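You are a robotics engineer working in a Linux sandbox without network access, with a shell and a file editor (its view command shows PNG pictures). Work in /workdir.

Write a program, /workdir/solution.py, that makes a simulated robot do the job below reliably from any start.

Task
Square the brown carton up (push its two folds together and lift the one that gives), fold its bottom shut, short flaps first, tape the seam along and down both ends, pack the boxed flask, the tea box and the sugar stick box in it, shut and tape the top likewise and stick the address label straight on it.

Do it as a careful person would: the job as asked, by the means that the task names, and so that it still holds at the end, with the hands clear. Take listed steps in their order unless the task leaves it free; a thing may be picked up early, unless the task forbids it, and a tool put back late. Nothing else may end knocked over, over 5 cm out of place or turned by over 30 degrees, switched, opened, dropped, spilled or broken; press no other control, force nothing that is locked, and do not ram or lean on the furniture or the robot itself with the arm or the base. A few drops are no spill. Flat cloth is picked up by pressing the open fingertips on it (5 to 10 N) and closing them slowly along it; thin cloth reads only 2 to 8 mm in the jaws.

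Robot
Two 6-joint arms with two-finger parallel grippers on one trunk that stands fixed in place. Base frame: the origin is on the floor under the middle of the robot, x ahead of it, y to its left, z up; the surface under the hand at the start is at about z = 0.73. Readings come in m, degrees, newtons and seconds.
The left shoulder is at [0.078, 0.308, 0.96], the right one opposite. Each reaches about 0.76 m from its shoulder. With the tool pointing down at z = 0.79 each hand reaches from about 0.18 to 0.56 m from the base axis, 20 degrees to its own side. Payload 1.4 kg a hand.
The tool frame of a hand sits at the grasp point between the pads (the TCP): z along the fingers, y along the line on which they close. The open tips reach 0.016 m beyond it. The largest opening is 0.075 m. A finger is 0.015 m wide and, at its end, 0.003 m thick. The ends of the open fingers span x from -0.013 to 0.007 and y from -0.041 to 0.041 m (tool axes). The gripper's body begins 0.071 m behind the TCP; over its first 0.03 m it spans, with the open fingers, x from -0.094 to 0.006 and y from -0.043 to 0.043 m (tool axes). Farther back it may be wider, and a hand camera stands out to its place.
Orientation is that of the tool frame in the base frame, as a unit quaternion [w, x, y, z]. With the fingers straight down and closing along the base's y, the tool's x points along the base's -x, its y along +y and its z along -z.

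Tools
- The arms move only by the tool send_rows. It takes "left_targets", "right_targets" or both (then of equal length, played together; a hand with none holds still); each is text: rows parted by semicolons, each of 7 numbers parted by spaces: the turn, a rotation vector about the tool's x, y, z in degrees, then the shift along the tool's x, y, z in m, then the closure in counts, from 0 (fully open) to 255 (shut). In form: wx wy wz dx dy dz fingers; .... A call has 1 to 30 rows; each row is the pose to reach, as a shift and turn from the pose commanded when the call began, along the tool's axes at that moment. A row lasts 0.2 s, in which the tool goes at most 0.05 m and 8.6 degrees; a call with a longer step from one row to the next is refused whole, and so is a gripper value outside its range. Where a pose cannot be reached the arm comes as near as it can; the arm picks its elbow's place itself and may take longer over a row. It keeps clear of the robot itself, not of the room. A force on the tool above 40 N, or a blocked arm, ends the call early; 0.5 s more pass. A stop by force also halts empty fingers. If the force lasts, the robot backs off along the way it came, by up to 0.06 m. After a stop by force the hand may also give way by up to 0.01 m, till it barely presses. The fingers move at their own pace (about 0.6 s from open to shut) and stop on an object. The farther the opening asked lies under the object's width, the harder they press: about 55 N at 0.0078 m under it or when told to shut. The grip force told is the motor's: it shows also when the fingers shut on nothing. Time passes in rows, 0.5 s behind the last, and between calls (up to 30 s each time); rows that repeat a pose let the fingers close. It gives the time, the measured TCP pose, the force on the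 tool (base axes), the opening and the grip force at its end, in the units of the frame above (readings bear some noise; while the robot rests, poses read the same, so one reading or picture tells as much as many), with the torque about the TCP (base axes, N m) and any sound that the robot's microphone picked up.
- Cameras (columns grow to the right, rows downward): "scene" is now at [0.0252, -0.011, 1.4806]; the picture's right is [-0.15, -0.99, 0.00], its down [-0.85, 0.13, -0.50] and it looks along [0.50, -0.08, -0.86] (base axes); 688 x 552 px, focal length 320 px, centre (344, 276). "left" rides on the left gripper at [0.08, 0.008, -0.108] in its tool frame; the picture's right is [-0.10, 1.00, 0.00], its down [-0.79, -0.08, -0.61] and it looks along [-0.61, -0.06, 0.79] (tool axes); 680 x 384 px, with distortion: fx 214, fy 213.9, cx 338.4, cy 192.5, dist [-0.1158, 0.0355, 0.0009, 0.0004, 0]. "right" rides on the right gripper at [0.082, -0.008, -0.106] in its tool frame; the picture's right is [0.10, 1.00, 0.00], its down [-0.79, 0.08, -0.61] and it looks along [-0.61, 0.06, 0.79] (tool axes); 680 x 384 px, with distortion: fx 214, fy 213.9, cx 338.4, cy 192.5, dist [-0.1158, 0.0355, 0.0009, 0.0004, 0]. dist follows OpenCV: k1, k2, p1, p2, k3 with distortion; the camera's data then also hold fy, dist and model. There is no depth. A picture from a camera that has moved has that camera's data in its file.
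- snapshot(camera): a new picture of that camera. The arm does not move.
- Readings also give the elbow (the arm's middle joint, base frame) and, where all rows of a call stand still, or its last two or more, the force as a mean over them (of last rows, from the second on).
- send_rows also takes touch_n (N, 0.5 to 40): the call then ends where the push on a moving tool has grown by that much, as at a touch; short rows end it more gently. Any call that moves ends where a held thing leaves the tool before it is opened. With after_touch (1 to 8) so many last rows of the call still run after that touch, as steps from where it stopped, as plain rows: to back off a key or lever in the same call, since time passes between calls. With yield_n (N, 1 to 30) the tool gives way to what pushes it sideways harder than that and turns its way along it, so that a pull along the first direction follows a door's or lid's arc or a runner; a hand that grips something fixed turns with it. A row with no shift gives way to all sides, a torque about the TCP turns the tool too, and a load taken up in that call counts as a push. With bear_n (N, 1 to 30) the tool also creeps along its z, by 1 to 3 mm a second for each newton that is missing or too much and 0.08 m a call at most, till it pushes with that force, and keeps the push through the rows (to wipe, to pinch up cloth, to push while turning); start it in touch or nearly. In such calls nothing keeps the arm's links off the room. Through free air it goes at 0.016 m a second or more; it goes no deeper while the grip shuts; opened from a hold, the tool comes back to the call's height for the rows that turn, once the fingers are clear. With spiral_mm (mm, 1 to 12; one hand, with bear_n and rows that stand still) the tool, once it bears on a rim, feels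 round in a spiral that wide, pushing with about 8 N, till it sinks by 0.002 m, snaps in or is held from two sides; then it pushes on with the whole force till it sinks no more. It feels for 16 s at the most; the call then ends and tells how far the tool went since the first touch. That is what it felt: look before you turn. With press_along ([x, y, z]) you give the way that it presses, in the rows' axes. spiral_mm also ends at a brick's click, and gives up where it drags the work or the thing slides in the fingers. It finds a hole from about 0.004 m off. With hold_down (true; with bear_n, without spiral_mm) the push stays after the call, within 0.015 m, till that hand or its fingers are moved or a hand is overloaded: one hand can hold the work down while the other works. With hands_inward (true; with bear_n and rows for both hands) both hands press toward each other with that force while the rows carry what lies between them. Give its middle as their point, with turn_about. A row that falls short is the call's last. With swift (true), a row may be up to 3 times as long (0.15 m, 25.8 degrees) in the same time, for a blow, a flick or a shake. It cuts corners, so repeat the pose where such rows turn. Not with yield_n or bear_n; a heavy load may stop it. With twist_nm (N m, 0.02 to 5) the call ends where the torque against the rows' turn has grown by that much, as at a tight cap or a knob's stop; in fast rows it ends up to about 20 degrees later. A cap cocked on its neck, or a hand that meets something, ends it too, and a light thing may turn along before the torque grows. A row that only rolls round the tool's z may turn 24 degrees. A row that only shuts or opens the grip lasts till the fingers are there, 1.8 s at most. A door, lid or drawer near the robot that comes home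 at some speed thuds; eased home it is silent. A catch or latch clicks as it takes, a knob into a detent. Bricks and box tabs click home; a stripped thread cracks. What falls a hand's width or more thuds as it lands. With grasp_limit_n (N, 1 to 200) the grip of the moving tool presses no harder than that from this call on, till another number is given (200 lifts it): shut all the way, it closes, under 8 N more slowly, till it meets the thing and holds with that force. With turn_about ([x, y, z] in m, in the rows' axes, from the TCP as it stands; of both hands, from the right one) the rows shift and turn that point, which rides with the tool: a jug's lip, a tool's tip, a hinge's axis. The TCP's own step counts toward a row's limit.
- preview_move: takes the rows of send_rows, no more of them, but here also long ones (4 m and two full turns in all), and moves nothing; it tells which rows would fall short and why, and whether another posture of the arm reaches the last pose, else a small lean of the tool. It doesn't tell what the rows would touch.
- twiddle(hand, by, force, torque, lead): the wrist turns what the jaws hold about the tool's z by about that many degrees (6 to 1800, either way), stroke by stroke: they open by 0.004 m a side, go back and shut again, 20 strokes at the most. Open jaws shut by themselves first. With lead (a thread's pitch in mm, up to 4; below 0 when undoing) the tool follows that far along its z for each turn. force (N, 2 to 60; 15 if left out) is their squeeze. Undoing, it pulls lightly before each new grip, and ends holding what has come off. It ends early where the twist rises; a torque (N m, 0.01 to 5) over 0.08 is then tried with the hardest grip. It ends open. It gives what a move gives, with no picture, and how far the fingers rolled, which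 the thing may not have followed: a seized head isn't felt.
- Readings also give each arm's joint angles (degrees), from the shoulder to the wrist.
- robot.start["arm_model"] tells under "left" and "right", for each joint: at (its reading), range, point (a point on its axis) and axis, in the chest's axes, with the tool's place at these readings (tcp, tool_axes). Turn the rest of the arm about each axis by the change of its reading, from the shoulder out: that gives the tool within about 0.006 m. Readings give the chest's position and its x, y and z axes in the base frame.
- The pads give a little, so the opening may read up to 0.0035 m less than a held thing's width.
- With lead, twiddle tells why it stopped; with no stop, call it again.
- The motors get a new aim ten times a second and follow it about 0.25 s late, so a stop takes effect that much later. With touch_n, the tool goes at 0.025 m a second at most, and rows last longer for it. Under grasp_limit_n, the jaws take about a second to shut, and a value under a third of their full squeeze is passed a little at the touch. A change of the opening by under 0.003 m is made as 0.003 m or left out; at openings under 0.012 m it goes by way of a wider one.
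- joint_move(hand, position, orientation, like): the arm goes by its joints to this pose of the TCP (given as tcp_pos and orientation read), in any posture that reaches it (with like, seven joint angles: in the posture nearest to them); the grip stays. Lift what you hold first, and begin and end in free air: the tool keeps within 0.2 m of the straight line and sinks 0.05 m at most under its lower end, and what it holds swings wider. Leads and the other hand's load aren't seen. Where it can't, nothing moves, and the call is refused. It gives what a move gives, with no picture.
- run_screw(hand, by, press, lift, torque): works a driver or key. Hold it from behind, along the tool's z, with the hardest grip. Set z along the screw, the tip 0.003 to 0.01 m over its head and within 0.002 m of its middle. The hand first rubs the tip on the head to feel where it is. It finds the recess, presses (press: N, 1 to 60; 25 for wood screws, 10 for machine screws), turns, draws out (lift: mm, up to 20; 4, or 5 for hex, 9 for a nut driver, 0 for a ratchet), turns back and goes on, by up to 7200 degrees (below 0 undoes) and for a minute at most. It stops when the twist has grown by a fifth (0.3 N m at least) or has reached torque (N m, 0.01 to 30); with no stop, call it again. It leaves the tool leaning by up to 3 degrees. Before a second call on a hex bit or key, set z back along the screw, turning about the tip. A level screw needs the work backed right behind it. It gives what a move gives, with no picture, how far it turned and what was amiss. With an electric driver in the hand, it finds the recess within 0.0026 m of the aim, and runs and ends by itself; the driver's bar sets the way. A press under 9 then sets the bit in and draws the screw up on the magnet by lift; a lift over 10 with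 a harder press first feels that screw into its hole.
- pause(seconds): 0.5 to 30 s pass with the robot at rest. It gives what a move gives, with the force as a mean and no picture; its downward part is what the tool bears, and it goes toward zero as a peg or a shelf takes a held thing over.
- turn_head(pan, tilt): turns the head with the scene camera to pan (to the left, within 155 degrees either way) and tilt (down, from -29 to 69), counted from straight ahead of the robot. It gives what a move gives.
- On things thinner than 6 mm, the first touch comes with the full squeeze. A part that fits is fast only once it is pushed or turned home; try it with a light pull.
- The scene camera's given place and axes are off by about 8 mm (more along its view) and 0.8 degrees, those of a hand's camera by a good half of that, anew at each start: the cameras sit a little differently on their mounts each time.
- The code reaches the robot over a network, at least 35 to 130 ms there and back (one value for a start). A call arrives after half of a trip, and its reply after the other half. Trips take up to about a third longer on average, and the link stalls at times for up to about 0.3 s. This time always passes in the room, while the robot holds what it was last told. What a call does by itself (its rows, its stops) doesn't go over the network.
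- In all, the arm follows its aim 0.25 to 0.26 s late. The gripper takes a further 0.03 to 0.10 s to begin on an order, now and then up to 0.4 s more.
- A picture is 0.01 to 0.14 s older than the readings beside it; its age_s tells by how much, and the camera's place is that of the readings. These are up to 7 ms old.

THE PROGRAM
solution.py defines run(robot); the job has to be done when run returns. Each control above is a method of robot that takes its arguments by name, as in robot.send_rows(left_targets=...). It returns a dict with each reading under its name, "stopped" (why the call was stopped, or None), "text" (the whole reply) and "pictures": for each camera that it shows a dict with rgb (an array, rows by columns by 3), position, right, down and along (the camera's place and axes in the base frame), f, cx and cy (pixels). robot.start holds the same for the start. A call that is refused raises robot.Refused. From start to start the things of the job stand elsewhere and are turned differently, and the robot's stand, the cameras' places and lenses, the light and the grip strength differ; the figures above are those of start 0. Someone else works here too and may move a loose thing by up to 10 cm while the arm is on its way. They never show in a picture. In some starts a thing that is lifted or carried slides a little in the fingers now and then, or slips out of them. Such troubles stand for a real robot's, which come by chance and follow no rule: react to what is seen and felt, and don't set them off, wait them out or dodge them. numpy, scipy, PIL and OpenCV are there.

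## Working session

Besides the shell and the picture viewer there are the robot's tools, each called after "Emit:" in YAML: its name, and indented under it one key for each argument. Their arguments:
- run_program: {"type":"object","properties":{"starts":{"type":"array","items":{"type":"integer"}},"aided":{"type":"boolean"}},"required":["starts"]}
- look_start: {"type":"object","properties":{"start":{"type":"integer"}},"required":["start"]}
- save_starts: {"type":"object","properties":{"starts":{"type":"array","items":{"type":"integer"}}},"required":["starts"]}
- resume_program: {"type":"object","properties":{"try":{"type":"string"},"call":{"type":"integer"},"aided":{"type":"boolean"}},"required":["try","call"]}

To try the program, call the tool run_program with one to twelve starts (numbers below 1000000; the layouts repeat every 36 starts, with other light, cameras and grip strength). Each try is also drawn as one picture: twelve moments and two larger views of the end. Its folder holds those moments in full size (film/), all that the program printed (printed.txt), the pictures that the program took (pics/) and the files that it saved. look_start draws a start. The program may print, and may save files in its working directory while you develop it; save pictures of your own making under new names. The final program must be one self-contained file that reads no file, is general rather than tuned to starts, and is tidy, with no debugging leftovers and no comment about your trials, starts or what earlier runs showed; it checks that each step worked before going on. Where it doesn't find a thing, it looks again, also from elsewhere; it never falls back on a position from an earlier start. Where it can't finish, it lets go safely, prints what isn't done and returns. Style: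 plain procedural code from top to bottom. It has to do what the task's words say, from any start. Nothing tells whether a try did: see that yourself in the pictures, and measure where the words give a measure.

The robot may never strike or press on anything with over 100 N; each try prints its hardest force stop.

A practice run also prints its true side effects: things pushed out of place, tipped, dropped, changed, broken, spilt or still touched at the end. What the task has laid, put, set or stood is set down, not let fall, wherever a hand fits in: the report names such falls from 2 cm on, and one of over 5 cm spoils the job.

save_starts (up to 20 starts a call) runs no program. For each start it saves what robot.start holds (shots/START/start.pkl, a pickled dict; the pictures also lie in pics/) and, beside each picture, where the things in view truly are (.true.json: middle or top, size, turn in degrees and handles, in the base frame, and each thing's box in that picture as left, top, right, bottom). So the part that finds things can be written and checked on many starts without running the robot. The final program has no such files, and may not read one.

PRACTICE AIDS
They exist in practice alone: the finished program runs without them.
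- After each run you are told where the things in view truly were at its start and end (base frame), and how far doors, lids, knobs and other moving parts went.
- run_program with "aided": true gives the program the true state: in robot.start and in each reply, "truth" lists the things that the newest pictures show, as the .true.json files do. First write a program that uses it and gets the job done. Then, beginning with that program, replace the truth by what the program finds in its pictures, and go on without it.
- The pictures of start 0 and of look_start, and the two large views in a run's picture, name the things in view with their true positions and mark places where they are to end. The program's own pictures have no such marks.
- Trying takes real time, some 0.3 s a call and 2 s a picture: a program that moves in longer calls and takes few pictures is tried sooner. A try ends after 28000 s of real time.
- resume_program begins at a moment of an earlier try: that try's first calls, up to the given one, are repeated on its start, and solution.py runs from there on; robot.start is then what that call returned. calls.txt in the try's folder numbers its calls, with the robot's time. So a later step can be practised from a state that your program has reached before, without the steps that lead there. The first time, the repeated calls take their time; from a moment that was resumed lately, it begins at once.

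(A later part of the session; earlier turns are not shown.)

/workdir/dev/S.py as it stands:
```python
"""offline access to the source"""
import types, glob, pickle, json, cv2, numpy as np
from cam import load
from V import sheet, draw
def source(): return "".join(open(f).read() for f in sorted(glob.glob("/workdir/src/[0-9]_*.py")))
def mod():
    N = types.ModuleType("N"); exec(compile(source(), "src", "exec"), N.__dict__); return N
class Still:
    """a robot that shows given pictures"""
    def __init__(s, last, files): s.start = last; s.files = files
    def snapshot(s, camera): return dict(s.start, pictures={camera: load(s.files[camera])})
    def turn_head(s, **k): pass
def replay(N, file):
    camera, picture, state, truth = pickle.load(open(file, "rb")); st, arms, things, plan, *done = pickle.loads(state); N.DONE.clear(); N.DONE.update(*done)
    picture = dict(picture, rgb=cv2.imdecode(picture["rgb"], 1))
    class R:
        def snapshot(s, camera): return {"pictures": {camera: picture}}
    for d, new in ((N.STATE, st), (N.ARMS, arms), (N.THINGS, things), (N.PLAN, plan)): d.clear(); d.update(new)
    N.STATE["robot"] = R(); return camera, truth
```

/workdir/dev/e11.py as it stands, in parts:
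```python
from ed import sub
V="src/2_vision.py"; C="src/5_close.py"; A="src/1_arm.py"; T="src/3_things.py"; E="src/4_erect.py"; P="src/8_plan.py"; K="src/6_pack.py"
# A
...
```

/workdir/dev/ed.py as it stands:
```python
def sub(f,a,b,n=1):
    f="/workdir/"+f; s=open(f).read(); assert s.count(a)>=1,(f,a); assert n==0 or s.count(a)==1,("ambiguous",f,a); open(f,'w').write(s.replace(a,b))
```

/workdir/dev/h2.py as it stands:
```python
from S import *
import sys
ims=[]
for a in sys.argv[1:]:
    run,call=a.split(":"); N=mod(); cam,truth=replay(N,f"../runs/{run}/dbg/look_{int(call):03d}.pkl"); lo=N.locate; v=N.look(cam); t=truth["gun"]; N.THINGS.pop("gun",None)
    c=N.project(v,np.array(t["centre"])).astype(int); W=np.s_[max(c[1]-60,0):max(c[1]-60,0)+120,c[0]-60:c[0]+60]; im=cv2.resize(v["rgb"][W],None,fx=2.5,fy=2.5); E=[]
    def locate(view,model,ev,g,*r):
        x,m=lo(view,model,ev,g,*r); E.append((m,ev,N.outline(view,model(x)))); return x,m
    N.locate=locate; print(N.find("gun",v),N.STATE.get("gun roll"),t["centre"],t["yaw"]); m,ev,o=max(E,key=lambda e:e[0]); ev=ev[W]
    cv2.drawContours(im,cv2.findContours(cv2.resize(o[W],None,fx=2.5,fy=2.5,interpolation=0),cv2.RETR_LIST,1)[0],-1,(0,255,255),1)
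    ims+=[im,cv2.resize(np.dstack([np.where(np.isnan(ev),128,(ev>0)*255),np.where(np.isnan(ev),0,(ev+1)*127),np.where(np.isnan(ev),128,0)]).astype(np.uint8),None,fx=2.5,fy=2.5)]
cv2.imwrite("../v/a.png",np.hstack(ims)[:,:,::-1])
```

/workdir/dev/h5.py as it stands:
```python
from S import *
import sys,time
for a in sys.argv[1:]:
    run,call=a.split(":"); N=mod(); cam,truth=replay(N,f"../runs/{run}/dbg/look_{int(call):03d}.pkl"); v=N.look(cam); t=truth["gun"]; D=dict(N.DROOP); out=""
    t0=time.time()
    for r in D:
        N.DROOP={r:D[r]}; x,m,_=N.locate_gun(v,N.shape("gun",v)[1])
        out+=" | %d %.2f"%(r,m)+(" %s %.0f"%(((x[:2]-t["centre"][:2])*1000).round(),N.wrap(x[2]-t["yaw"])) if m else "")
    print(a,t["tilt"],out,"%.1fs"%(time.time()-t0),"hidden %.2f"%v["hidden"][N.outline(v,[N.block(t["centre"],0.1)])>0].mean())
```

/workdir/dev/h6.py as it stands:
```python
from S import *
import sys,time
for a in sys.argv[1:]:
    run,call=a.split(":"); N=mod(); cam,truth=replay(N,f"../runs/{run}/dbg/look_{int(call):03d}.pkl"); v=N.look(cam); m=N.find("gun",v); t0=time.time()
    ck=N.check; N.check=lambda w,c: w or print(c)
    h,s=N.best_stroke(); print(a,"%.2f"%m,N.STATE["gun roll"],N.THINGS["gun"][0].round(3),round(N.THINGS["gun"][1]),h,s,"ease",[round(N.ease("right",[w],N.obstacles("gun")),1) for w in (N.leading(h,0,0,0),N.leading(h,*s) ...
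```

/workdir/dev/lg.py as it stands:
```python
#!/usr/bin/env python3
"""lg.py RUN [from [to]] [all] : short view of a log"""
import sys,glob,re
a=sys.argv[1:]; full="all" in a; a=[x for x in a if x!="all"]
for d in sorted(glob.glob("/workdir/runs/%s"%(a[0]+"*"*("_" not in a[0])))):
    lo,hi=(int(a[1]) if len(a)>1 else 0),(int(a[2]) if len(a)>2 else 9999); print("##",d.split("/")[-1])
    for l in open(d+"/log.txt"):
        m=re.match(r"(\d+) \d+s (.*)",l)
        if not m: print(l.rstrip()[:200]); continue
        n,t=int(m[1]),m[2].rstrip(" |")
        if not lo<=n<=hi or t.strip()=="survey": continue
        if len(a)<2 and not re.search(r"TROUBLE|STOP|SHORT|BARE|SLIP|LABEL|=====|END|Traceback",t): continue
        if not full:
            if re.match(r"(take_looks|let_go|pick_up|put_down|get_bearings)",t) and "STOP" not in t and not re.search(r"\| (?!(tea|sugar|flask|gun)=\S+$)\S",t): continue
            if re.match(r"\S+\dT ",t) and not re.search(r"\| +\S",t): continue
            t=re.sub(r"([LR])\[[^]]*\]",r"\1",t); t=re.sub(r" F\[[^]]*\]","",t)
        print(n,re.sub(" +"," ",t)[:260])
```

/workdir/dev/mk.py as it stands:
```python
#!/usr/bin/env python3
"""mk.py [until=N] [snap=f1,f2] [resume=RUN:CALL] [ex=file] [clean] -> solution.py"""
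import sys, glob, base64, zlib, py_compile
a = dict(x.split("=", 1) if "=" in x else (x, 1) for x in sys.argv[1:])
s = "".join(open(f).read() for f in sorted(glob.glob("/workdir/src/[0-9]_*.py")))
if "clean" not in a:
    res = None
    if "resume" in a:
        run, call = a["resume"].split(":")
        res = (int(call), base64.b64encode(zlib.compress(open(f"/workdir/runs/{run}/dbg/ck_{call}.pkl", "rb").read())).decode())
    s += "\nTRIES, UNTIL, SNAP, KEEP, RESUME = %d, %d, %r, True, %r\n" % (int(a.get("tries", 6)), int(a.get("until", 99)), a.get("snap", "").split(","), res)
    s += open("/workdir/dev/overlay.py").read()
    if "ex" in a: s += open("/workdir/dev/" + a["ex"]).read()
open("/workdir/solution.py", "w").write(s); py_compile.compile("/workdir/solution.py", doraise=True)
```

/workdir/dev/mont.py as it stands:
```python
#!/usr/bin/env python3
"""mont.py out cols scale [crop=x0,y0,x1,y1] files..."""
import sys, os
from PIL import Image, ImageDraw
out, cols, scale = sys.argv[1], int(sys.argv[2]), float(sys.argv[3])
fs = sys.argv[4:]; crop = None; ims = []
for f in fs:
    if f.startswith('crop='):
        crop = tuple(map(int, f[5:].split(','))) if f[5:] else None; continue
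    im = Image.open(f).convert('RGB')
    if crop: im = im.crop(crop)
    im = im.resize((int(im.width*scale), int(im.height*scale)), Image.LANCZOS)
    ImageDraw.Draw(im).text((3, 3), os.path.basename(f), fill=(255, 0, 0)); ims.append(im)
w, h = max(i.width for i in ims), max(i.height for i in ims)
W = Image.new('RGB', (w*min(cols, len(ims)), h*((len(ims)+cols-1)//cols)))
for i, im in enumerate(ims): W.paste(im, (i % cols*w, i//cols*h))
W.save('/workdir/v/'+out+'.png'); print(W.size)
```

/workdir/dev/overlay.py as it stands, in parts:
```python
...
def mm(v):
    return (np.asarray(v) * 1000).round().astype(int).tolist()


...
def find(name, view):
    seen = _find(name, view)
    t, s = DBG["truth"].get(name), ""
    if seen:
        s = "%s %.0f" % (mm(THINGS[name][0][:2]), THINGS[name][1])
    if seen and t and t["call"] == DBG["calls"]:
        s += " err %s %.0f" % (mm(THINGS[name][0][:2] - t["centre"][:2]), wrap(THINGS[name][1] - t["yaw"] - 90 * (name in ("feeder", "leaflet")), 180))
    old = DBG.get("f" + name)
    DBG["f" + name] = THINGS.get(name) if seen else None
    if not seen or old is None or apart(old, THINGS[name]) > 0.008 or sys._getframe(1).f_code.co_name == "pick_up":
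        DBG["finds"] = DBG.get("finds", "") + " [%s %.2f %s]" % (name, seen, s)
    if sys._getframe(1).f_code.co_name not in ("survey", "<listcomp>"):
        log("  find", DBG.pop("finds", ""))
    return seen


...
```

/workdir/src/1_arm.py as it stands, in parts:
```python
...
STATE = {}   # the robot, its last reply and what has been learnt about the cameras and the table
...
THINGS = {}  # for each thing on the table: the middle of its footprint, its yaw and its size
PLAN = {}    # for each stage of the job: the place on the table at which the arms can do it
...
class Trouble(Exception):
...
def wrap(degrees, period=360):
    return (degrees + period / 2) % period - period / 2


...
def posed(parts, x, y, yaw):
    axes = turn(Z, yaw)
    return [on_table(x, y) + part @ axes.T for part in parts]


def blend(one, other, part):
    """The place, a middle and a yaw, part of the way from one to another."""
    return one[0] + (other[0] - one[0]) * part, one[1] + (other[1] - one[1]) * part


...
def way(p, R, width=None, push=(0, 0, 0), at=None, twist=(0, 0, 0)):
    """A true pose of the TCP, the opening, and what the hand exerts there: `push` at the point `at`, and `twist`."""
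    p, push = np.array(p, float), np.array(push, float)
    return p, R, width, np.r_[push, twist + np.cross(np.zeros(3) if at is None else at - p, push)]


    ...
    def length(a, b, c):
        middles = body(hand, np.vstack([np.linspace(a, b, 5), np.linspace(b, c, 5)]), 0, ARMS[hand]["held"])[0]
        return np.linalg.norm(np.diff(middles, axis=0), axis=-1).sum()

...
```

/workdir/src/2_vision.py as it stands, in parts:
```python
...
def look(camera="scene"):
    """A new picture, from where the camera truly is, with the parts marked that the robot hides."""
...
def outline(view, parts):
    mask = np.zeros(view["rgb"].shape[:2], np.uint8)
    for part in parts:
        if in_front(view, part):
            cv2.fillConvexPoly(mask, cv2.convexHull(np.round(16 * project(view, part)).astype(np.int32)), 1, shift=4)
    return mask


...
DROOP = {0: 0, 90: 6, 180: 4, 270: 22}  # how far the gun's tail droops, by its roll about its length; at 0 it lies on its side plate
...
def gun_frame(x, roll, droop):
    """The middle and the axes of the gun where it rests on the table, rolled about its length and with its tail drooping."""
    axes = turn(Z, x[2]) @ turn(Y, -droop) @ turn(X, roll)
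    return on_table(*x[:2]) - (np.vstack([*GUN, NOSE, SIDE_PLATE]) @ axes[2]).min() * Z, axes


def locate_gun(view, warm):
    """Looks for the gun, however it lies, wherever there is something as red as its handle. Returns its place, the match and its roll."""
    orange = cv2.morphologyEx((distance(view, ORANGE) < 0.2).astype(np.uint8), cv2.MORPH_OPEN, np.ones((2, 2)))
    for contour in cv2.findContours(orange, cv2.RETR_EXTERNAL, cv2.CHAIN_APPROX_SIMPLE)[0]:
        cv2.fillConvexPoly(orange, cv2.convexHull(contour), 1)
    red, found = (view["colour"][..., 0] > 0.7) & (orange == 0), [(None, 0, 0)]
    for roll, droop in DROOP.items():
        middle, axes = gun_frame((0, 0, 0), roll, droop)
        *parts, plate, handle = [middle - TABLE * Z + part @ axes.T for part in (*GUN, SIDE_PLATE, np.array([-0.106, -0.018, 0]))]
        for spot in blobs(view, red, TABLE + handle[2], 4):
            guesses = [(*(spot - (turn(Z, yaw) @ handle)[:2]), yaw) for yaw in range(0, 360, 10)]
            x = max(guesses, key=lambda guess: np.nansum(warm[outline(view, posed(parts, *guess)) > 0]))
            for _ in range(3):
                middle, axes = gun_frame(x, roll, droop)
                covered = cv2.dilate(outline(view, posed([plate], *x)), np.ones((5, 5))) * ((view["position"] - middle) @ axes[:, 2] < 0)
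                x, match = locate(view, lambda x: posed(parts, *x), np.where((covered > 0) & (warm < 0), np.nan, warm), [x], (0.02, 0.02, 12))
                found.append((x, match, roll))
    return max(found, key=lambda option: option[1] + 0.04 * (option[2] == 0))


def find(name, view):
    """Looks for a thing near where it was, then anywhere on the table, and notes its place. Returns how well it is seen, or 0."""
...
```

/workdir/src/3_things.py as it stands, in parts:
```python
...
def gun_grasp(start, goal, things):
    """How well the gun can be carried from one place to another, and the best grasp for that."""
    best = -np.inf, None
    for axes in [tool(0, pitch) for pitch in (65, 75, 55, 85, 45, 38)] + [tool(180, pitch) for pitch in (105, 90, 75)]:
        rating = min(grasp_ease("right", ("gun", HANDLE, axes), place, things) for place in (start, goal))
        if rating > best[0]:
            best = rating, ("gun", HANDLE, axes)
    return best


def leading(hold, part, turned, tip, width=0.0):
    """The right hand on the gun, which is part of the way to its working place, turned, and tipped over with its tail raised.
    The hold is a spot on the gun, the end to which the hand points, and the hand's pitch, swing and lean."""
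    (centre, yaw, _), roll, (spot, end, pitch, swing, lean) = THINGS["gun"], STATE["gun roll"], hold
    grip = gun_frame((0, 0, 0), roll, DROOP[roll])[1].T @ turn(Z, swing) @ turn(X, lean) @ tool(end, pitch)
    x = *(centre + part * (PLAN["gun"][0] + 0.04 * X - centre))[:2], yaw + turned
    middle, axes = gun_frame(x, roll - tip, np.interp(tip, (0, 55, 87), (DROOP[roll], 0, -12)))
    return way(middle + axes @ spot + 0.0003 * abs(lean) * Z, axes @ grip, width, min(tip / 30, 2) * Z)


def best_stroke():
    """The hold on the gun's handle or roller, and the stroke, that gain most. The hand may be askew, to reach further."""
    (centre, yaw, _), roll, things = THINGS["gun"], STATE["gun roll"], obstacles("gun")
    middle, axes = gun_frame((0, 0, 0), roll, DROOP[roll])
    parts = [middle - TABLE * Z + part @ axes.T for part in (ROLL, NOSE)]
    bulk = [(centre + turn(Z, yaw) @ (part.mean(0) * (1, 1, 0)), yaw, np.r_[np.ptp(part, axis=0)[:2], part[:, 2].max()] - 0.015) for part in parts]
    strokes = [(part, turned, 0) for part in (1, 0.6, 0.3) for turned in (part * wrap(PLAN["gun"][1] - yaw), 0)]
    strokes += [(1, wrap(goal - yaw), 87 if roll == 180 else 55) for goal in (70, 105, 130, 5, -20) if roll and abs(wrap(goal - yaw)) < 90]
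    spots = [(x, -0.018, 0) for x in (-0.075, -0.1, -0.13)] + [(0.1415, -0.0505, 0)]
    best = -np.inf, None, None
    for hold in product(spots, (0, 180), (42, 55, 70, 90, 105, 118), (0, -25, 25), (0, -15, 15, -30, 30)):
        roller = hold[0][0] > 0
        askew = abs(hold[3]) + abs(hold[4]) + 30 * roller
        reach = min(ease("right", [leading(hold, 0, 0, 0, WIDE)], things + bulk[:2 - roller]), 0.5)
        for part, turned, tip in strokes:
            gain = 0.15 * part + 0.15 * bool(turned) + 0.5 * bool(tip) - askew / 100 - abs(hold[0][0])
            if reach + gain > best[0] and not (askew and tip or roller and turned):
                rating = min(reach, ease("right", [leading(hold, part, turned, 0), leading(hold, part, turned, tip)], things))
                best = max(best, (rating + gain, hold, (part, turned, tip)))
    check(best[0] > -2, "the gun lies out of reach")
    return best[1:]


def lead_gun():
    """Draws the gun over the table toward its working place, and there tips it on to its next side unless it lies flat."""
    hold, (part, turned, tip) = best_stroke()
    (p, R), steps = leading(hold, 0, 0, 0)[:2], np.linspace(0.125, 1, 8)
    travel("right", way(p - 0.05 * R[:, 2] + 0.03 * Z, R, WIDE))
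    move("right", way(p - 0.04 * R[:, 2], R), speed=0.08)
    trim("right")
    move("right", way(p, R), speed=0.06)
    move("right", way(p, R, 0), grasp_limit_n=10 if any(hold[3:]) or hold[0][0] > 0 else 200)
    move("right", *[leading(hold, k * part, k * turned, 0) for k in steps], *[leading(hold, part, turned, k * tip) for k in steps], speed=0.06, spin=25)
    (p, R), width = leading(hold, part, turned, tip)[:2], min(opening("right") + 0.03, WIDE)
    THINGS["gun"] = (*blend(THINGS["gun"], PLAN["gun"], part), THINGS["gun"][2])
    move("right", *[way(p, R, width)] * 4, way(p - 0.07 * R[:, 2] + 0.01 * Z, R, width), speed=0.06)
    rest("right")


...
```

```bash
cd /workdir; r=$(ls -d runs/107*); grep -E "drill|TROUBLE|STOP|Traceback|END|survey.*gun|SHORT|lead_gun.*gun=|cut.*gun=" $r/log.txt | sed -E 's/ (pen|pencil)=[^ ]*//g; s/ F\[[^]]*\]//' | cut -c1-130
```

```text
230 389s   survey  [gun 0.62 [654,-493] 167] [flask 0.77 [504,331] -3 err [-3,0] 0] [tea 0.77 [321,319] -48 err [-2,1] 1] [sugar 0
230 389s ===== drill 0 real 337s
236 404s lead_gun:1128 |R[351,-473,876] e[1,2,-4] r0 o55.9 | gun=[486,-496,781,168,90]  
237 407s lead_gun:1131 |R[301,-461,932] e[1,2,-6] r0 o74.9 | gun=[491,-497,779,168,90]  
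239 409s   survey  [gun 0.67 [480,-491] 167 err [-11,6] -1] 
243 417s lead_gun:1127 |R[555,-510,767] e[0,-1,-3] r0 o33.8 | gun=[492,-489,779,167,90]  
245 424s lead_gun:1128 |R[466,-576,798] e[1,0,3] r1 o33.8 | gun=[468,-498,787,105,145]  
246 428s lead_gun:1131 |R[406,-536,820] e[-6,6,-15] r3 o63.8 | gun=[436,-471,784,82,160]  
247 430s lead_gun:1132T |R[203,-557,1017] e[3,3,-3] r0 o74.9 | gun=[431,-488,757,88,176]  
248 430s   survey  [gun 0.72 [431,-486] 89 err [0,2] 1] 
252 438s lead_gun:1127 |R[410,-559,748] e[-3,1,-2] r1 o21.8 | gun=[435,-488,757,91,176]  
254 447s lead_gun:1128 |R[509,-559,820] e[0,1,-2] r1 o21.8 | gun=[472,-503,822,129,92]  
255 449s lead_gun:1131 |R[439,-574,814] e[-2,5,-16] r3 o52.0 | gun=[427,-511,808,112,90]  
256 453s lead_gun:1132T |R[202,-559,1017] e[2,1,-3] r1 o75.0 | gun=[467,-674,757,91,176]  
263 453s   survey  [gun 0.00 ] [gun 0.00 ] [gun 0.56 [484,-905] -82 err [20,-230] 7] 
264 464s lead_gun:1123T |R[444,-770,825] e[-2,2,2] r0 o75.0 | gun=[463,-675,757,90,176]  
266 466s lead_gun:1126 |R[464,-817,789] e[12,-8,30] r4 o75.0 | gun=[476,-704,758,91,174]  
269 475s lead_gun:1128 |R[375,-703,782] e[3,-11,23] r3 o0.0 | gun=[295,-703,764,146,169]  
270 478s lead_gun:1131 |R[323,-699,811] e[2,-2,-5] r0 o30.0 | gun=[303,-711,757,139,175]  
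272 481s   survey  [gun 0.82 [248,-667] -42 err [-56,43] -1] 
276 485s   survey  [gun 0.79 [292,-708] 141 err [-12,2] 2] 
276 485s TROUBLE pick_up:1019 the gun was moved
277 485s TROUBLE drill the gun was moved
284 504s lead_gun:1128 |R[509,-558,821] e[0,1,-2] r1 o21.8 | gun=[467,-498,822,130,92]  
285 506s lead_gun:1131 |R[441,-575,816] e[-1,4,-13] r2 o52.0 | gun=[424,-506,809,114,90]  
286 510s lead_gun:1132T |R[201,-559,1019] e[1,1,-1] r0 o75.0 | gun=[477,-621,757,101,176]  
287 510s   survey  [gun 0.66 [476,-618] 102 err [0,3] 1] 
291 518s lead_gun:1127 |R[479,-719,753] e[-1,1,4] r1 o22.0 | gun=[483,-620,758,106,178]  
293 527s lead_gun:1128 |R[524,-578,822] e[-1,1,-6] r1 o21.8 | gun=[476,-502,819,128,92]  
294 530s lead_gun:1131 |R[454,-577,792] e[-1,3,-39] r13 o52.0 | gun=[430,-491,792,114,90]  
295 534s lead_gun:1132T |R[203,-560,1015] e[3,0,-5] r0 o75.0 | gun=[476,-618,757,103,176]  
300 541s lead_gun:1127 |R[481,-719,754] e[1,-1,5] r0 o22.1 | gun=[479,-617,758,108,177]  
302 550s lead_gun:1128 |R[524,-580,824] e[0,-1,-3] r1 o21.8 | gun=[475,-500,821,128,92]  
303 553s lead_gun:1131 |R[454,-581,795] e[-1,-1,-37] r12 o52.0 | gun=[429,-491,794,113,90]  
304 557s lead_gun:1132T |R[202,-561,1017] e[2,-1,-3] r0 o75.0 | gun=[415,-563,776,98,90]  
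305 557s   survey  [gun 0.78 [405,-553] 99 err [-10,10] 1] 
310 570s lead_gun:1128 |R[447,-575,777] e[-1,0,-1] r1 o33.8 | gun=[464,-507,785,72,36]  
311 573s lead_gun:1131 |R[398,-550,829] e[1,-1,1] r1 o63.8 | gun=[453,-506,759,80,0]  
313 576s   survey  [gun 0.78 [447,-499] 82 err [-6,7] 2] 
317 582s TROUBLE pick_up:1024 the fingers don't get down beside the gun
318 582s TROUBLE drill the fingers don't get down beside the gun
325 596s TROUBLE pick_up:1024 the fingers don't get down beside the gun
326 596s TROUBLE drill the fingers don't get down beside the gun
328 603s END real 563s
```

```bash
cd /workdir/dev; export OMP_NUM_THREADS=1 OPENBLAS_NUM_THREADS=1; python3 lg.py 107_start3 313 326 all | cut -c1-150; ls ../runs/107_start3/dbg | grep -E "^(25[6-9]|26[0-3]|27[1-6]|31[3-9])_"; python3 mont.py a 3 0.62 ../runs/107_start3/dbg/{257,262,272}_scene*.jpg ../runs/107_start3/dbg/31[5-8]_*.jpg
```

```text
## 107_start3
313  survey [gun 0.78 [447,-499] 82 err [-6,7] 2]
314 pick_up:1013T |R[458,-552,816] e[0,2,0] r1 F[1,0,0] o74.8
315  find [gun 0.83 [444,-503] 82 err [-9,3] 2]
316 pick_up:1021 |R[459,-553,800] e[2,0,4] r1 F[1,0,0] o74.8
317 pick_up:1023 |R[460,-559,766] e[2,-5,10] r1 F[-3,0,4] o74.8
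317 TROUBLE pick_up:1024 the fingers don't get down beside the gun
318 TROUBLE drill the fingers don't get down beside the gun
319 let_go:1073 |R[459,-560,841] e[0,3,-5] r1 F[-2,1,-2] o74.8
320 stand_back:2219T |R[201,-561,1019] e[1,-1,-1] r0 F[1,-1,2] o74.8
322 pick_up:1013T |R[457,-554,819] e[-1,0,3] r1 F[0,0,1] o74.8
323  find [gun 0.83 [443,-504] 82 err [-10,1] 2]
324 pick_up:1021 |R[460,-553,800] e[2,0,4] r1 F[1,-1,1] o74.8
325 pick_up:1023 |R[460,-559,766] e[2,-5,10] r2 F[-3,1,5] o74.8
325 TROUBLE pick_up:1024 the fingers don't get down beside the gun
326 TROUBLE drill the fingers don't get down beside the gun
257_scene_shift_gun.jpg
259_scene_shift_gun.jpg
262_scene_shift_gun.jpg
272_scene_shift_gun.jpg
274_right_pick_up.jpg
276_scene_pick_up.jpg
313_scene_shift_gun.jpg
315_right_pick_up.jpg
318_scene_trouble.jpg
(1278, 684)
```

View /workdir/v/a.png

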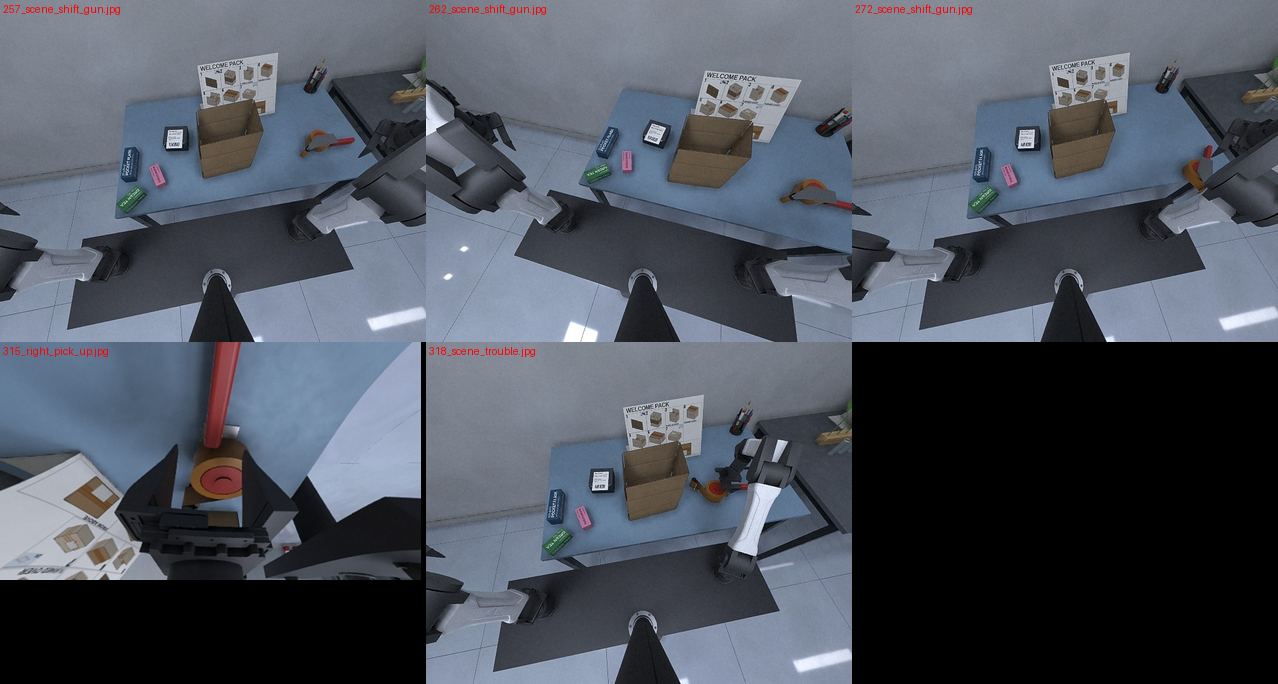

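```bash
cd /workdir/dev; export OMP_NUM_THREADS=1 OPENBLAS_NUM_THREADS=1; rm ../v/a.png; python3 h5.py 107_start3:257 107_start3:262 107_start3:272 107_start3:287; python3 h2.py 107_start3:257 107_start3:272
```

```text
107_start3:257 176  | 0 0.34 [ -42. -231.] 162 | 90 0.36 [ -52. -228.] 163 | 180 0.48 [19. -7.] 32 | 270 0.41 [ -76. -215.] 152 0.7s hidden 0.00
107_start3:262 176  | 0 0.56 [  20. -230.] -173 | 90 0.48 [  26. -236.] -165 | 180 0.56 [  -8. -242.] -171 | 270 0.48 [  30. -237.] -163 0.7s hidden 0.00
107_start3:272 176  | 0 0.62 [-14.   6.] -15 | 90 0.47 [-10.  28.] -16 | 180 0.80 [-10.   1.] 2 | 270 0.53 [-1. 26.] -19 0.5s hidden 0.31
107_start3:287 176  | 0 0.30 [ 0. 17.] -17 | 90 0.33 [-2. 64.] 29 | 180 0.66 [0. 3.] 1 | 270 0.27 [ 1. 85.] 24 0.6s hidden 0.00
0 180 [0.466, -0.674, 0.757] 91.0
0.8006248558574964 180 [0.304, -0.71, 0.757] 139.0
```

View /workdir/v/a.png

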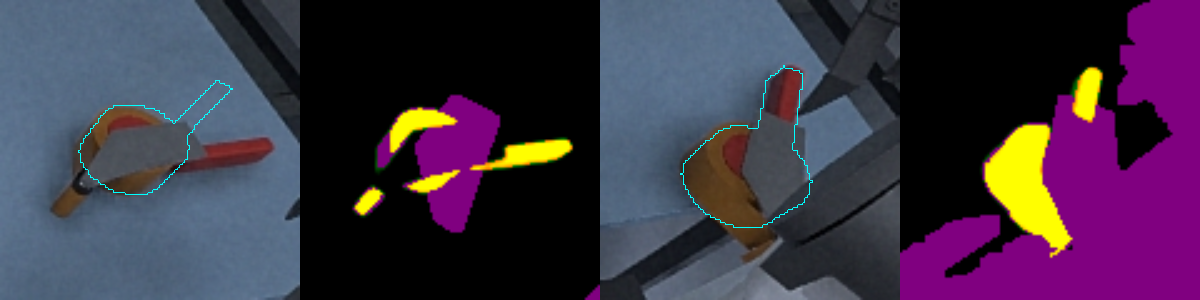

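```bash
cd /workdir/dev; export OMP_NUM_THREADS=1 OPENBLAS_NUM_THREADS=1; python3 - <<'E'
from ed import sub
f="src/3_things.py"
sub("src/2_vision.py",'''np.nansum(warm[outline(view, posed(parts, *guess)) > 0]))''','''np.fmax(warm[outline(view, posed(parts, *guess)) > 0], -0.1).sum())''')
sub(f,"(65, 75, 55, 85, 45, 38)","(65, 55, 72, 45, 38)")
sub(f,'''turned, and tipped over with its tail raised.''','''turned, and tipped over about its length.''')
sub(f,'''    middle, axes = gun_frame(x, roll - tip, np.interp(tip, (0, 55, 87), (DROOP[roll], 0, -12)))
    return way(middle + axes @ spot + 0.0003 * abs(lean) * Z, axes @ grip, width, min(tip / 30, 2) * Z)
''','''    middle, axes = gun_frame(x, roll + tip, np.interp(abs(tip), (0, 55, 84), (DROOP[roll], 0, 10)))
    return way(middle + axes @ spot + 0.0003 * abs(lean) * Z, axes @ grip, width, min(abs(tip) / 30, 1) * Z)
''')
sub(f,'''    strokes += [(1, wrap(goal - yaw), 87 if roll == 180 else 55) for goal in (70, 105, 130, 5, -20) if roll and abs(wrap(goal - yaw)) < 90]
''','''    strokes += [(1, turned, {90: -55, 180: 84, 270: 55}[roll]) for turned in (0, -25, 25, -50, 50, -75, 75, -100, 100) if roll]
''')
sub(f,'''    THINGS["gun"] = (*blend(THINGS["gun"], PLAN["gun"], part), THINGS["gun"][2])
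''','''    THINGS["gun"] = blend(THINGS["gun"], PLAN["gun"], part)[0], THINGS["gun"][1] + turned, THINGS["gun"][2]
''')
sub(f,"0.15 * bool(turned) + 0.5 * bool(tip)","(0.6 - abs(turned) / 500 if tip else 0.15 * bool(turned))")
E
python3 h5.py 107_start3:257 107_start3:262 107_start3:287 105_start9:431 105_start19:448 106_start6:162 106_start3:229| cut -c1-150;  python3 h6.py 107_start3:239 107_start3:248 107_start3:257 107_start3:287 107_start3:305 106_start3:245 106_start3:276 106_start6:150 102_start34:462  105_start9:468 | sed 's/np.float64//g'
```

```text
107_start3:257 176  | 0 0.36 [-3.  7.] -20 | 90 0.50 [-16.  35.] 1 | 180 0.68 [3. 1.] 0 | 270 0.30 [-15.  24.] -1 0.8s hidden 0.00
107_start3:262 176  | 0 0.38 [-6. -5.] -25 | 90 0.57 [-11.  29.] 0 | 180 0.74 [ 2. -4.] 2 | 270 0.35 [-15.  25.] -2 0.8s hidden 0.00
107_start3:287 176  | 0 0.30 [ 0. 17.] -17 | 90 0.47 [-16.  33.] -3 | 180 0.66 [0. 3.] 1 | 270 0.29 [29. 42.] 28 0.6s hidden 0.00
105_start9:431 176  | 0 0.20 [16. 13.] -26 | 90 0.48 [ 1. 15.] -6 | 180 0.74 [ 2. -3.] 1 | 270 0.29 [ 1. 20.] -7 0.4s hidden 0.00
105_start19:448 174  | 0 0.35 [-6. 13.] -17 | 90 0.62 [-24.  39.] -11 | 180 0.86 [-7. -3.] 3 | 270 0.33 [10. 58.] 12 0.4s hidden 0.00
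106_start6:162 90  | 0 0.71 [ 9. -4.] -23 | 90 0.59 [-4. -6.] -13 | 180 0.53 [ 36. -32.] -12 | 270 0.77 [-6.  4.] -10 0.9s hidden 0.00
107_start3:239 0.66 270 [ 0.481 -0.492  0.73 ] 167 ((-0.075, -0.018, 0), 180, 70, -25, 0) (1, (-102.42346758094851), 0) ease [1.0, (0.8)] [ 0.428 -0.569  0.769] 0.3s
107_start3:248 0.71 180 [ 0.433 -0.486  0.73 ] 89 ((-0.075, -0.018, 0), 180, 70, 0, 0) (1, 75, 84) ease [1.0, (0.9)] [ 0.533 -0.523  0.793] 0.5s
107_start3:257 0.68 180 [ 0.469 -0.673  0.73 ] 91 ((-0.075, -0.018, 0), 180, 55, 0, 0) (1, 50, 84) ease [1.0, 1.0] [ 0.519 -0.55   0.793] 0.3s
107_start3:287 0.66 180 [ 0.476 -0.618  0.73 ] 102 ((-0.075, -0.018, 0), 180, 55, 0, 0) (1, 50, 84) ease [1.0, 1.0] [ 0.527 -0.538  0.793] 0.3s
107_start3:305 0.78 90 [ 0.405 -0.553  0.73 ] 99 ((-0.075, -0.018, 0), 180, 90, 0, 0) (1, 0, -55) ease [1.0, 1.0] [ 0.487 -0.572  0.778] 0.4s
106_start3:245 0.79 180 [ 0.464 -0.499  0.73 ] 148 ((-0.075, -0.018, 0), 180, 70, 0, 0) (1, 25, 84) ease [1.0, (0.6)] [ 0.536 -0.512  0.793] 0.3s
106_start3:276 0.77 180 [ 0.483 -0.524  0.73 ] 69 ((-0.075, -0.018, 0), 180, 70, 0, 0) (1, 100, 84) ease [1.0, (0.7)] [ 0.535 -0.517  0.793] 0.5s
106_start6:150 0.75 270 [ 0.414 -0.505  0.73 ] -7 ((-0.075, -0.018, 0), 0, 42, 0, 0) (1, 0, 55) ease [1.0, 1.0] [ 0.424 -0.445  0.795] 0.4s
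102_start34:462 0.84 90 [ 0.524 -0.559  0.73 ] 53 ((-0.075, -0.018, 0), 0, 55, 0, 0) (1, 0, -55) ease [(0.9), 1.0] [ 0.426 -0.549  0.778] 0.3s
105_start9:468 0.85 180 [ 0.34  -0.486  0.73 ] 117 ((-0.075, -0.018, 0), 180, 70, 0, 0) (1, 50, 84) ease [1.0, 1.0] [ 0.535 -0.519  0.793] 0.4sTraceback (most recent call last):
  File "/workdir/dev/h5.py", line 4, in <module>
    run,call=a.split(":"); N=mod(); cam,truth=replay(N,f"../runs/{run}/dbg/look_{int(call):03d}.pkl"); v=N.look(cam); t=truth["gun"]; D=dict(N.DROOP); out=""
                                                                                                                        ~~~~~^^^^^^^
KeyError: 'gun'
```

```bash
cd /workdir/dev; export OMP_NUM_THREADS=1 OPENBLAS_NUM_THREADS=1; cat > h7.py <<'E'
from S import *
N=mod(); cam,truth=replay(N,"../runs/106_start3/dbg/look_276.pkl"); v=N.look(cam); N.find("gun",v); g=N.PLAN["gun"]
for roll in (90,180,270):
    out=[]
    for yaw in (-150,-90,-30,20,65,110,167):
        N.THINGS["gun"]=(g[0]+[.04,0,0],yaw,(0.307,0.125,0.058)); N.STATE["gun roll"]=roll
        h,s=N.best_stroke(); out.append("%d: x%.2f %s t%d %d |"%(yaw,h[0][0],list(h[1:]),s[1],s[2]))
    print(roll,*out)
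E
python3 h7.py | sed 's/, /,/g'
```

```text
90 -150: x-0.07 [180,90,0,0] t-145 0 | -90: x-0.07 [0,55,0,0] t50 -55 | -30: x-0.07 [0,42,0,0] t0 -55 | 20: x-0.07 [0,42,0,0] t0 -55 | 65: x-0.07 [0,55,0,0] t0 -55 | 110: x-0.07 [180,90,0,-15] t-45 0 | 167: x-0.13 [180,55,-25,0] t-102 0 |
180 -150: x-0.07 [180,70,0,0] t-50 84 | -90: x-0.10 [0,90,0,0] t25 84 | -30: x-0.10 [0,90,0,0] t-25 84 | 20: x-0.10 [0,90,0,0] t-75 84 | 65: x-0.07 [180,70,0,0] t100 84 | 110: x-0.07 [180,70,0,0] t50 84 | 167: x-0.07 [180,70,0,0] t0 84 |
270 -150: x-0.07 [180,90,0,0] t0 55 | -90: x-0.07 [180,90,0,0] t0 55 | -30: x-0.07 [0,42,0,0] t0 55 | 20: x-0.07 [0,42,0,0] t-25 55 | 65: x-0.10 [0,55,0,0] t-75 55 | 110: x-0.07 [180,90,0,-15] t-45 0 | 167: x-0.07 [180,70,-25,0] t-102 0 |
```

```bash
cd /workdir/dev; python3 - <<'E'
from ed import sub
sub("dev/overlay.py",'''        s = "%s %.0f" % (mm(THINGS[name][0][:2]), THINGS[name][1])
''','''        s = "%s %.0f" % (mm(THINGS[name][0][:2]), THINGS[name][1])
        if name == "gun" and (STATE["gun roll"] or t and t["tilt"] > 8):
            s += " roll%d/%s" % (STATE["gun roll"], t and t["tilt"])
''')
E
python3 mk.py tries=3 until=2 ex=x6.py resume=106_start3:228
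```

```text
(no output)
```

Emit:
resume_program:
  try: "106_start3"
  call: 228
  aided: true

```text
start 3: the program ran to its end; ended at 1116 s after 356 calls; force stops 0; side effects: none; picture: runs/108_start3/film.png
truly, at the start (base frame, m): brown carton middle [0.428, -0.198, 0.732], turned -96.0 degrees; boxed flask middle [0.322, 0.074, 0.757], turned -85.0 degrees; brown carton inside top [0.384, -0.193, 0.818], turned -96.0 degrees; tea box middle [0.37, 0.254, 0.751], turned 131.0 degrees; sugar stick box middle [0.48, 0.046, 0.747], turned 77.0 degrees; address label middle [0.587, 0.097, 0.805], turned -98.0 degrees; brown carton left bottom flap middle [0.342, -0.153, 0.739], turned to 0.0 degrees (shut 90.0, open 0.0); brown carton front bottom flap middle [0.335, -0.187, 0.732], turned to 0.0 degrees (shut 90.0, open 0.0); brown carton left wall middle [0.432, -0.163, 0.739], turned to 2.0 degrees (shut 90.0, open 0.0); brown carton back bottom flap middle [0.316, -0.356, 0.742], turned to 0.0 degrees (shut 90.0, open 0.0); brown carton left top flap middle [0.521, -0.173, 0.739], turned to 0.0 degrees (shut 90.0, open 0.0); brown carton back wall middle [0.409, -0.367, 0.742], turned to 178.0 degrees (shut 90.0, open 0.0); brown carton front top flap middle [0.521, -0.208, 0.732], turned to 0.0 degrees (shut 90.0, open 0.0); brown carton back top flap middle [0.503, -0.377, 0.742], turned to 0.0 degrees (shut 90.0, open 0.0)
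truly, at the end (base frame, m): brown carton middle [0.351, -0.055, 0.866], turned -80.0 degrees; boxed flask middle [0.507, 0.331, 0.757], turned -3.0 degrees; brown carton inside top [0.437, -0.041, 0.911], turned -80.0 degrees; tea box middle [0.323, 0.318, 0.751], turned 131.0 degrees; sugar stick box middle [0.423, 0.201, 0.747], turned -163.0 degrees; address label middle [0.587, 0.097, 0.805], turned -98.0 degrees
truly, parts that move: brown carton left bottom flap turns from 90 (shut) to 0 (open) degrees: 0 at the start, 0 to 0 on the way, -0 at the end; brown carton front bottom flap turns from 90 (shut) to 0 (open) degrees: 0 at the start, 0 to 0.4 on the way, 0.3 at the end; brown carton left wall turns from 90 (shut) to 0 (open) degrees: 2 at the start, 2 to 82.7 on the way, 82.7 at the end; brown carton back bottom flap turns from 90 (shut) to 0 (open) degrees: 0 at the start, 0 to 1.5 on the way, 1.3 at the end; brown carton left top flap turns from 90 (shut) to 0 (open) degrees: 0 at the start, 0 to 0 on the way, 0 at the end; brown carton back wall turns from 90 (shut) to 0 (open) degrees: 178 at the start, 97.3 to 178 on the way, 97.3 at the end; brown carton front top flap turns from 90 (shut) to 0 (open) degrees: 0 at the start, 0 to 2.1 on the way, 0.1 at the end; brown carton back top flap turns from 90 (shut) to 0 (open) degrees: 0 at the start, 0 to 0.8 on the way, 0.8 at the end
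```

```bash
cd /workdir; r=$(ls -d runs/108*); grep -E "drill|TROUBLE|STOP|Traceback|END|survey.*gun|SHORT" $r/log.txt | sed -E 's/ (pen|pencil)=[^ ]*//g; s/ F\[[^]]*\]//' | cut -c1-90
```

```text
230 389s   survey  [gun 0.59 [652,-495] 168 roll270/None] [flask 0.79 [505,331] -3 err [-2
230 389s ===== drill 0 real 4s
231 389s   survey  [gun 0.62 [651,-492] 164 roll270/None] 
239 409s   survey  [gun 0.67 [479,-492] 165 roll270/90 err [-11,5] -0] 
248 432s   survey  [gun 0.80 [468,-499] 65 roll270/90 err [1,2] 0] 
257 455s   survey  [gun 0.81 [464,-510] -8 err [3,4] 1] 
272 475s   survey  [gun 0.79 [422,-502] 68 err [-6,6] 2] 
283 488s TROUBLE FORCED 7 26 
285 492s ===== drill 1 real 108s
286 492s   survey  [gun 0.81 [609,-485] 137 roll180/0] 
295 514s   survey  [gun 0.81 [458,-472] 45 err [-2,4] 1] 
310 533s   survey  [gun 0.79 [422,-501] 67 err [-6,6] 2] 
321 547s TROUBLE FORCED 13 27 
323 552s ===== drill 2 real 172s
324 552s   survey  [gun 0.69 [587,-436] -49 roll270/90 err [6,-7] 0] 
333 573s   survey  [gun 0.73 [434,-530] 108 roll180/176 err [-3,3] 2] 
342 595s   survey  [gun 0.83 [359,-618] 122 roll180/176 err [-5,3] 0] 
351 620s   survey  [gun 0.71 [300,-598] 95 roll180/176 err [-5,1] 2] 
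360 644s   survey  [gun 0.73 [439,-541] 83 roll0/90 err [26,-23] 17] 
364 651s   survey  [gun 0.73 [426,-567] 98 roll90/90 err [-5,5] 2] 
364 651s TROUBLE pick_up:1019 the gun was moved
365 651s TROUBLE drill the gun was moved
374 671s   survey  [gun 0.78 [454,-496] 70 roll270/90 err [0,4] 0] 
383 694s   survey  [gun 0.78 [460,-503] -41 err [2,-4] -1] 
398 716s   survey  [gun 0.79 [424,-500] 67 err [-6,6] 2] 
409 730s TROUBLE FORCED 17 25 
411 735s ===== drill 3 real 362s
412 735s   survey  [gun 0.81 [617,-366] 131 roll90/90] 
421 760s   survey  [gun 0.76 [456,-484] 77 roll270/90 err [1,4] -0] 
430 784s   survey  [gun 0.75 [461,-506] -32 err [2,-4] -1] 
445 806s   survey  [gun 0.78 [423,-499] 68 err [-6,5] 3] 
456 821s TROUBLE FORCED 21 25 
458 826s ===== drill 4 real 453s
459 826s   survey  [gun 0.59 [652,-311] 148 roll0/90] 
468 855s   survey  [gun 0.64 [736,-367] 163 roll270/90] 
477 879s   survey  [gun 0.53 [330,-523] 162 roll180/90 err [24,-76] -2] 
486 902s   survey  [gun 0.53 [339,-533] 164 roll180/90 err [33,-86] -0] 
495 925s   survey  [gun 0.52 [328,-531] 162 roll180/90 err [26,-83] 2] 
531 1017s   survey  [gun 0.74 [387,-534] 139 roll270/90 err [-6,7] -2] 
531 1017s TROUBLE drill the gun can't be laid flat within reach
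541 1040s   survey  [gun 0.81 [440,-474] -149 err [-10,-1] -1] 
556 1062s   survey  [gun 0.79 [424,-493] 68 err [-6,5] 2] 
567 1078s TROUBLE FORCED 25 25  in=[437,-41,911,-80,0]
569 1084s ===== drill 5 real 666s
570 1084s   survey  [gun 0.80 [740,-280] 97] 
579 1114s   survey  [gun 0.74 [756,-280] 99] 
579 1114s TROUBLE best_stroke:1115 the gun lies out of reach
580 1114s TROUBLE drill the gun lies out of reach
581 1114s TROUBLE best_stroke:1115 the gun lies out of reach
582 1114s TROUBLE drill the gun lies out of reach
583 1114s TROUBLE best_stroke:1115 the gun lies out of reach
584 1114s TROUBLE drill the gun lies out of reach
584 1114s END real 696s
```

```bash
cd /workdir; r=$(ls -d runs/108*); awk '($1>=324&&$1<=374)||($1>=412&&$1<=421)||($1>=459&&$1<=486)||($1>=570)' $r/log.txt | grep -E "lead_gun:11(27|28|29|31|32|33)|lead_gun.*gun=" | sed -E 's/ (pen|pencil)=[^ ]*//g; s/ F\[[^]]*\]//; s/ [0-9]+s lead_gun:11/ /' | cut -c1-90
```

```text
328 27 |R[536,-380,769] e[-1,-1,-1] r0 o55.0 |  
330 28 |R[397,-451,791] e[-2,2,-4] r2 o54.4 | gun=[447,-521,795,109,143]  
331 31 |R[355,-491,835] e[-3,2,-10] r2 o75.0 | gun=[437,-533,757,106,176]  
332 32T |R[203,-559,1018] e[3,1,-2] r0 o75.0 |  
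337 27 |R[438,-606,749] e[-1,1,-2] r0 o21.8 | gun=[443,-532,757,108,176]  
339 28 |R[535,-529,798] e[4,2,5] r2 o21.8 | gun=[484,-494,791,159,97]  
340 31 |R[533,-463,817] e[3,-1,2] r1 o51.8 | in=[476,-96,911,-84,0] gun=[487,-465,790,176,
341 32T |R[204,-561,1019] e[4,-1,-1] r0 o74.8 | gun=[364,-621,757,122,176]  
346 27 |R[383,-691,750] e[-1,1,-1] r0 o21.8 | gun=[371,-618,757,123,176]  
348 28 |R[537,-513,796] e[1,-1,3] r1 o21.8 | gun=[478,-492,790,173,97]  
349 31 |R[515,-449,807] e[-3,-3,-8] r1 o51.8 | in=[476,-91,911,-84,0] gun=[473,-464,787,-1
350 32T |R[202,-560,1019] e[2,0,-1] r0 o74.8 | gun=[305,-599,757,93,176]  
355 27 |R[287,-672,751] e[-2,1,1] r1 o21.8 | gun=[308,-600,757,97,176]  
357 28 |R[537,-515,797] e[2,0,4] r2 o21.8 | gun=[481,-493,791,172,98]  
358 31 |R[516,-450,809] e[-4,-3,-6] r1 o51.8 | gun=[474,-466,787,-167,90]  
359 32T |R[201,-560,1018] e[1,0,-2] r0 o74.8 | gun=[413,-518,807,66,90]  
370 27 |R[438,-643,754] e[-1,1,-3] r0 o36.6 | gun=[430,-572,780,102,92]  
371 28 |R[427,-570,753] e[-3,-4,-5] r1 o36.5 | gun=[453,-500,780,71,92]  
372 31 |R[412,-557,828] e[-1,1,-7] r1 o66.5 |  
373 32T |R[202,-559,1020] e[2,1,0] r0 o74.5 |  
416 27 |R[683,-443,755] e[2,-4,1] r1 o47.3 | gun=[613,-389,779,146,90] leaflet=[823,-279,8
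418 28 |R[432,-585,760] e[14,3,5] r3 o46.1 | gun=[452,-487,782,84,97]  
419 31 |R[402,-548,815] e[-2,1,-5] r1 o75.0 | gun=[455,-488,779,77,90]  
420 32T |R[201,-559,1018] e[1,1,-2] r0 o75.0 |  
460 23T |R[692,-350,834] e[4,-10,9] r1 o74.8 | gun=[634,-295,799,-174,90] leaflet=[828,-27
461 24 |R[702,-345,818] e[6,-6,29] r2 o74.8 | gun=[637,-290,798,-171,90] leaflet=[834,-274
462 26 |R[725,-334,754] e[-1,1,-10] r1 o74.8 | gun=[646,-262,815,-150,90]  
463 27 |R[724,-331,744] e[-2,4,-19] r0 o0.0 | gun=[642,-263,817,-150,90]  
465 28 |R[452,-563,747] e[7,13,-16] r2 o0.0 | gun=[576,-320,817,-173,90]  
466 31 |R[430,-518,797] e[-3,5,-22] r2 o30.0 |  
467 32T |R[203,-561,1016] e[3,-1,-4] r0 o74.8 |  
472 27 |R[628,-335,878] e[-1,-1,-3] r1 o32.5 | gun=[574,-313,817,164,90]  
474 28 |R[358,-469,883] e[5,-3,2] r1 o32.5 | gun=[308,-447,818,163,91]  
475 31 |R[303,-449,931] e[0,2,-7] r1 o62.5 |  
476 32T |R[203,-559,1018] e[3,1,-2] r0 o75.0 |  
481 27 |R[396,-564,748] e[1,-1,-2] r0 o0.0 |  
483 28 |R[534,-528,798] e[2,-2,4] r1 o0.0 |  
484 31 |R[524,-458,807] e[-3,-1,-8] r1 o30.0 |  
485 32T |R[202,-561,1019] e[2,-1,-1] r0 o74.6 |  
574 27 |R[763,-380,787] e[-7,-3,19] r3 o0.0 | gun=[766,-285,759,97,0]  
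576 28 |R[431,-596,764] e[-3,2,-4] r1 o0.0 |  
577 31 |R[410,-547,816] e[-1,-1,-2] r1 o30.0 |  
578 32T |R[202,-559,1017] e[2,1,-3] r0 o74.6 |  
```

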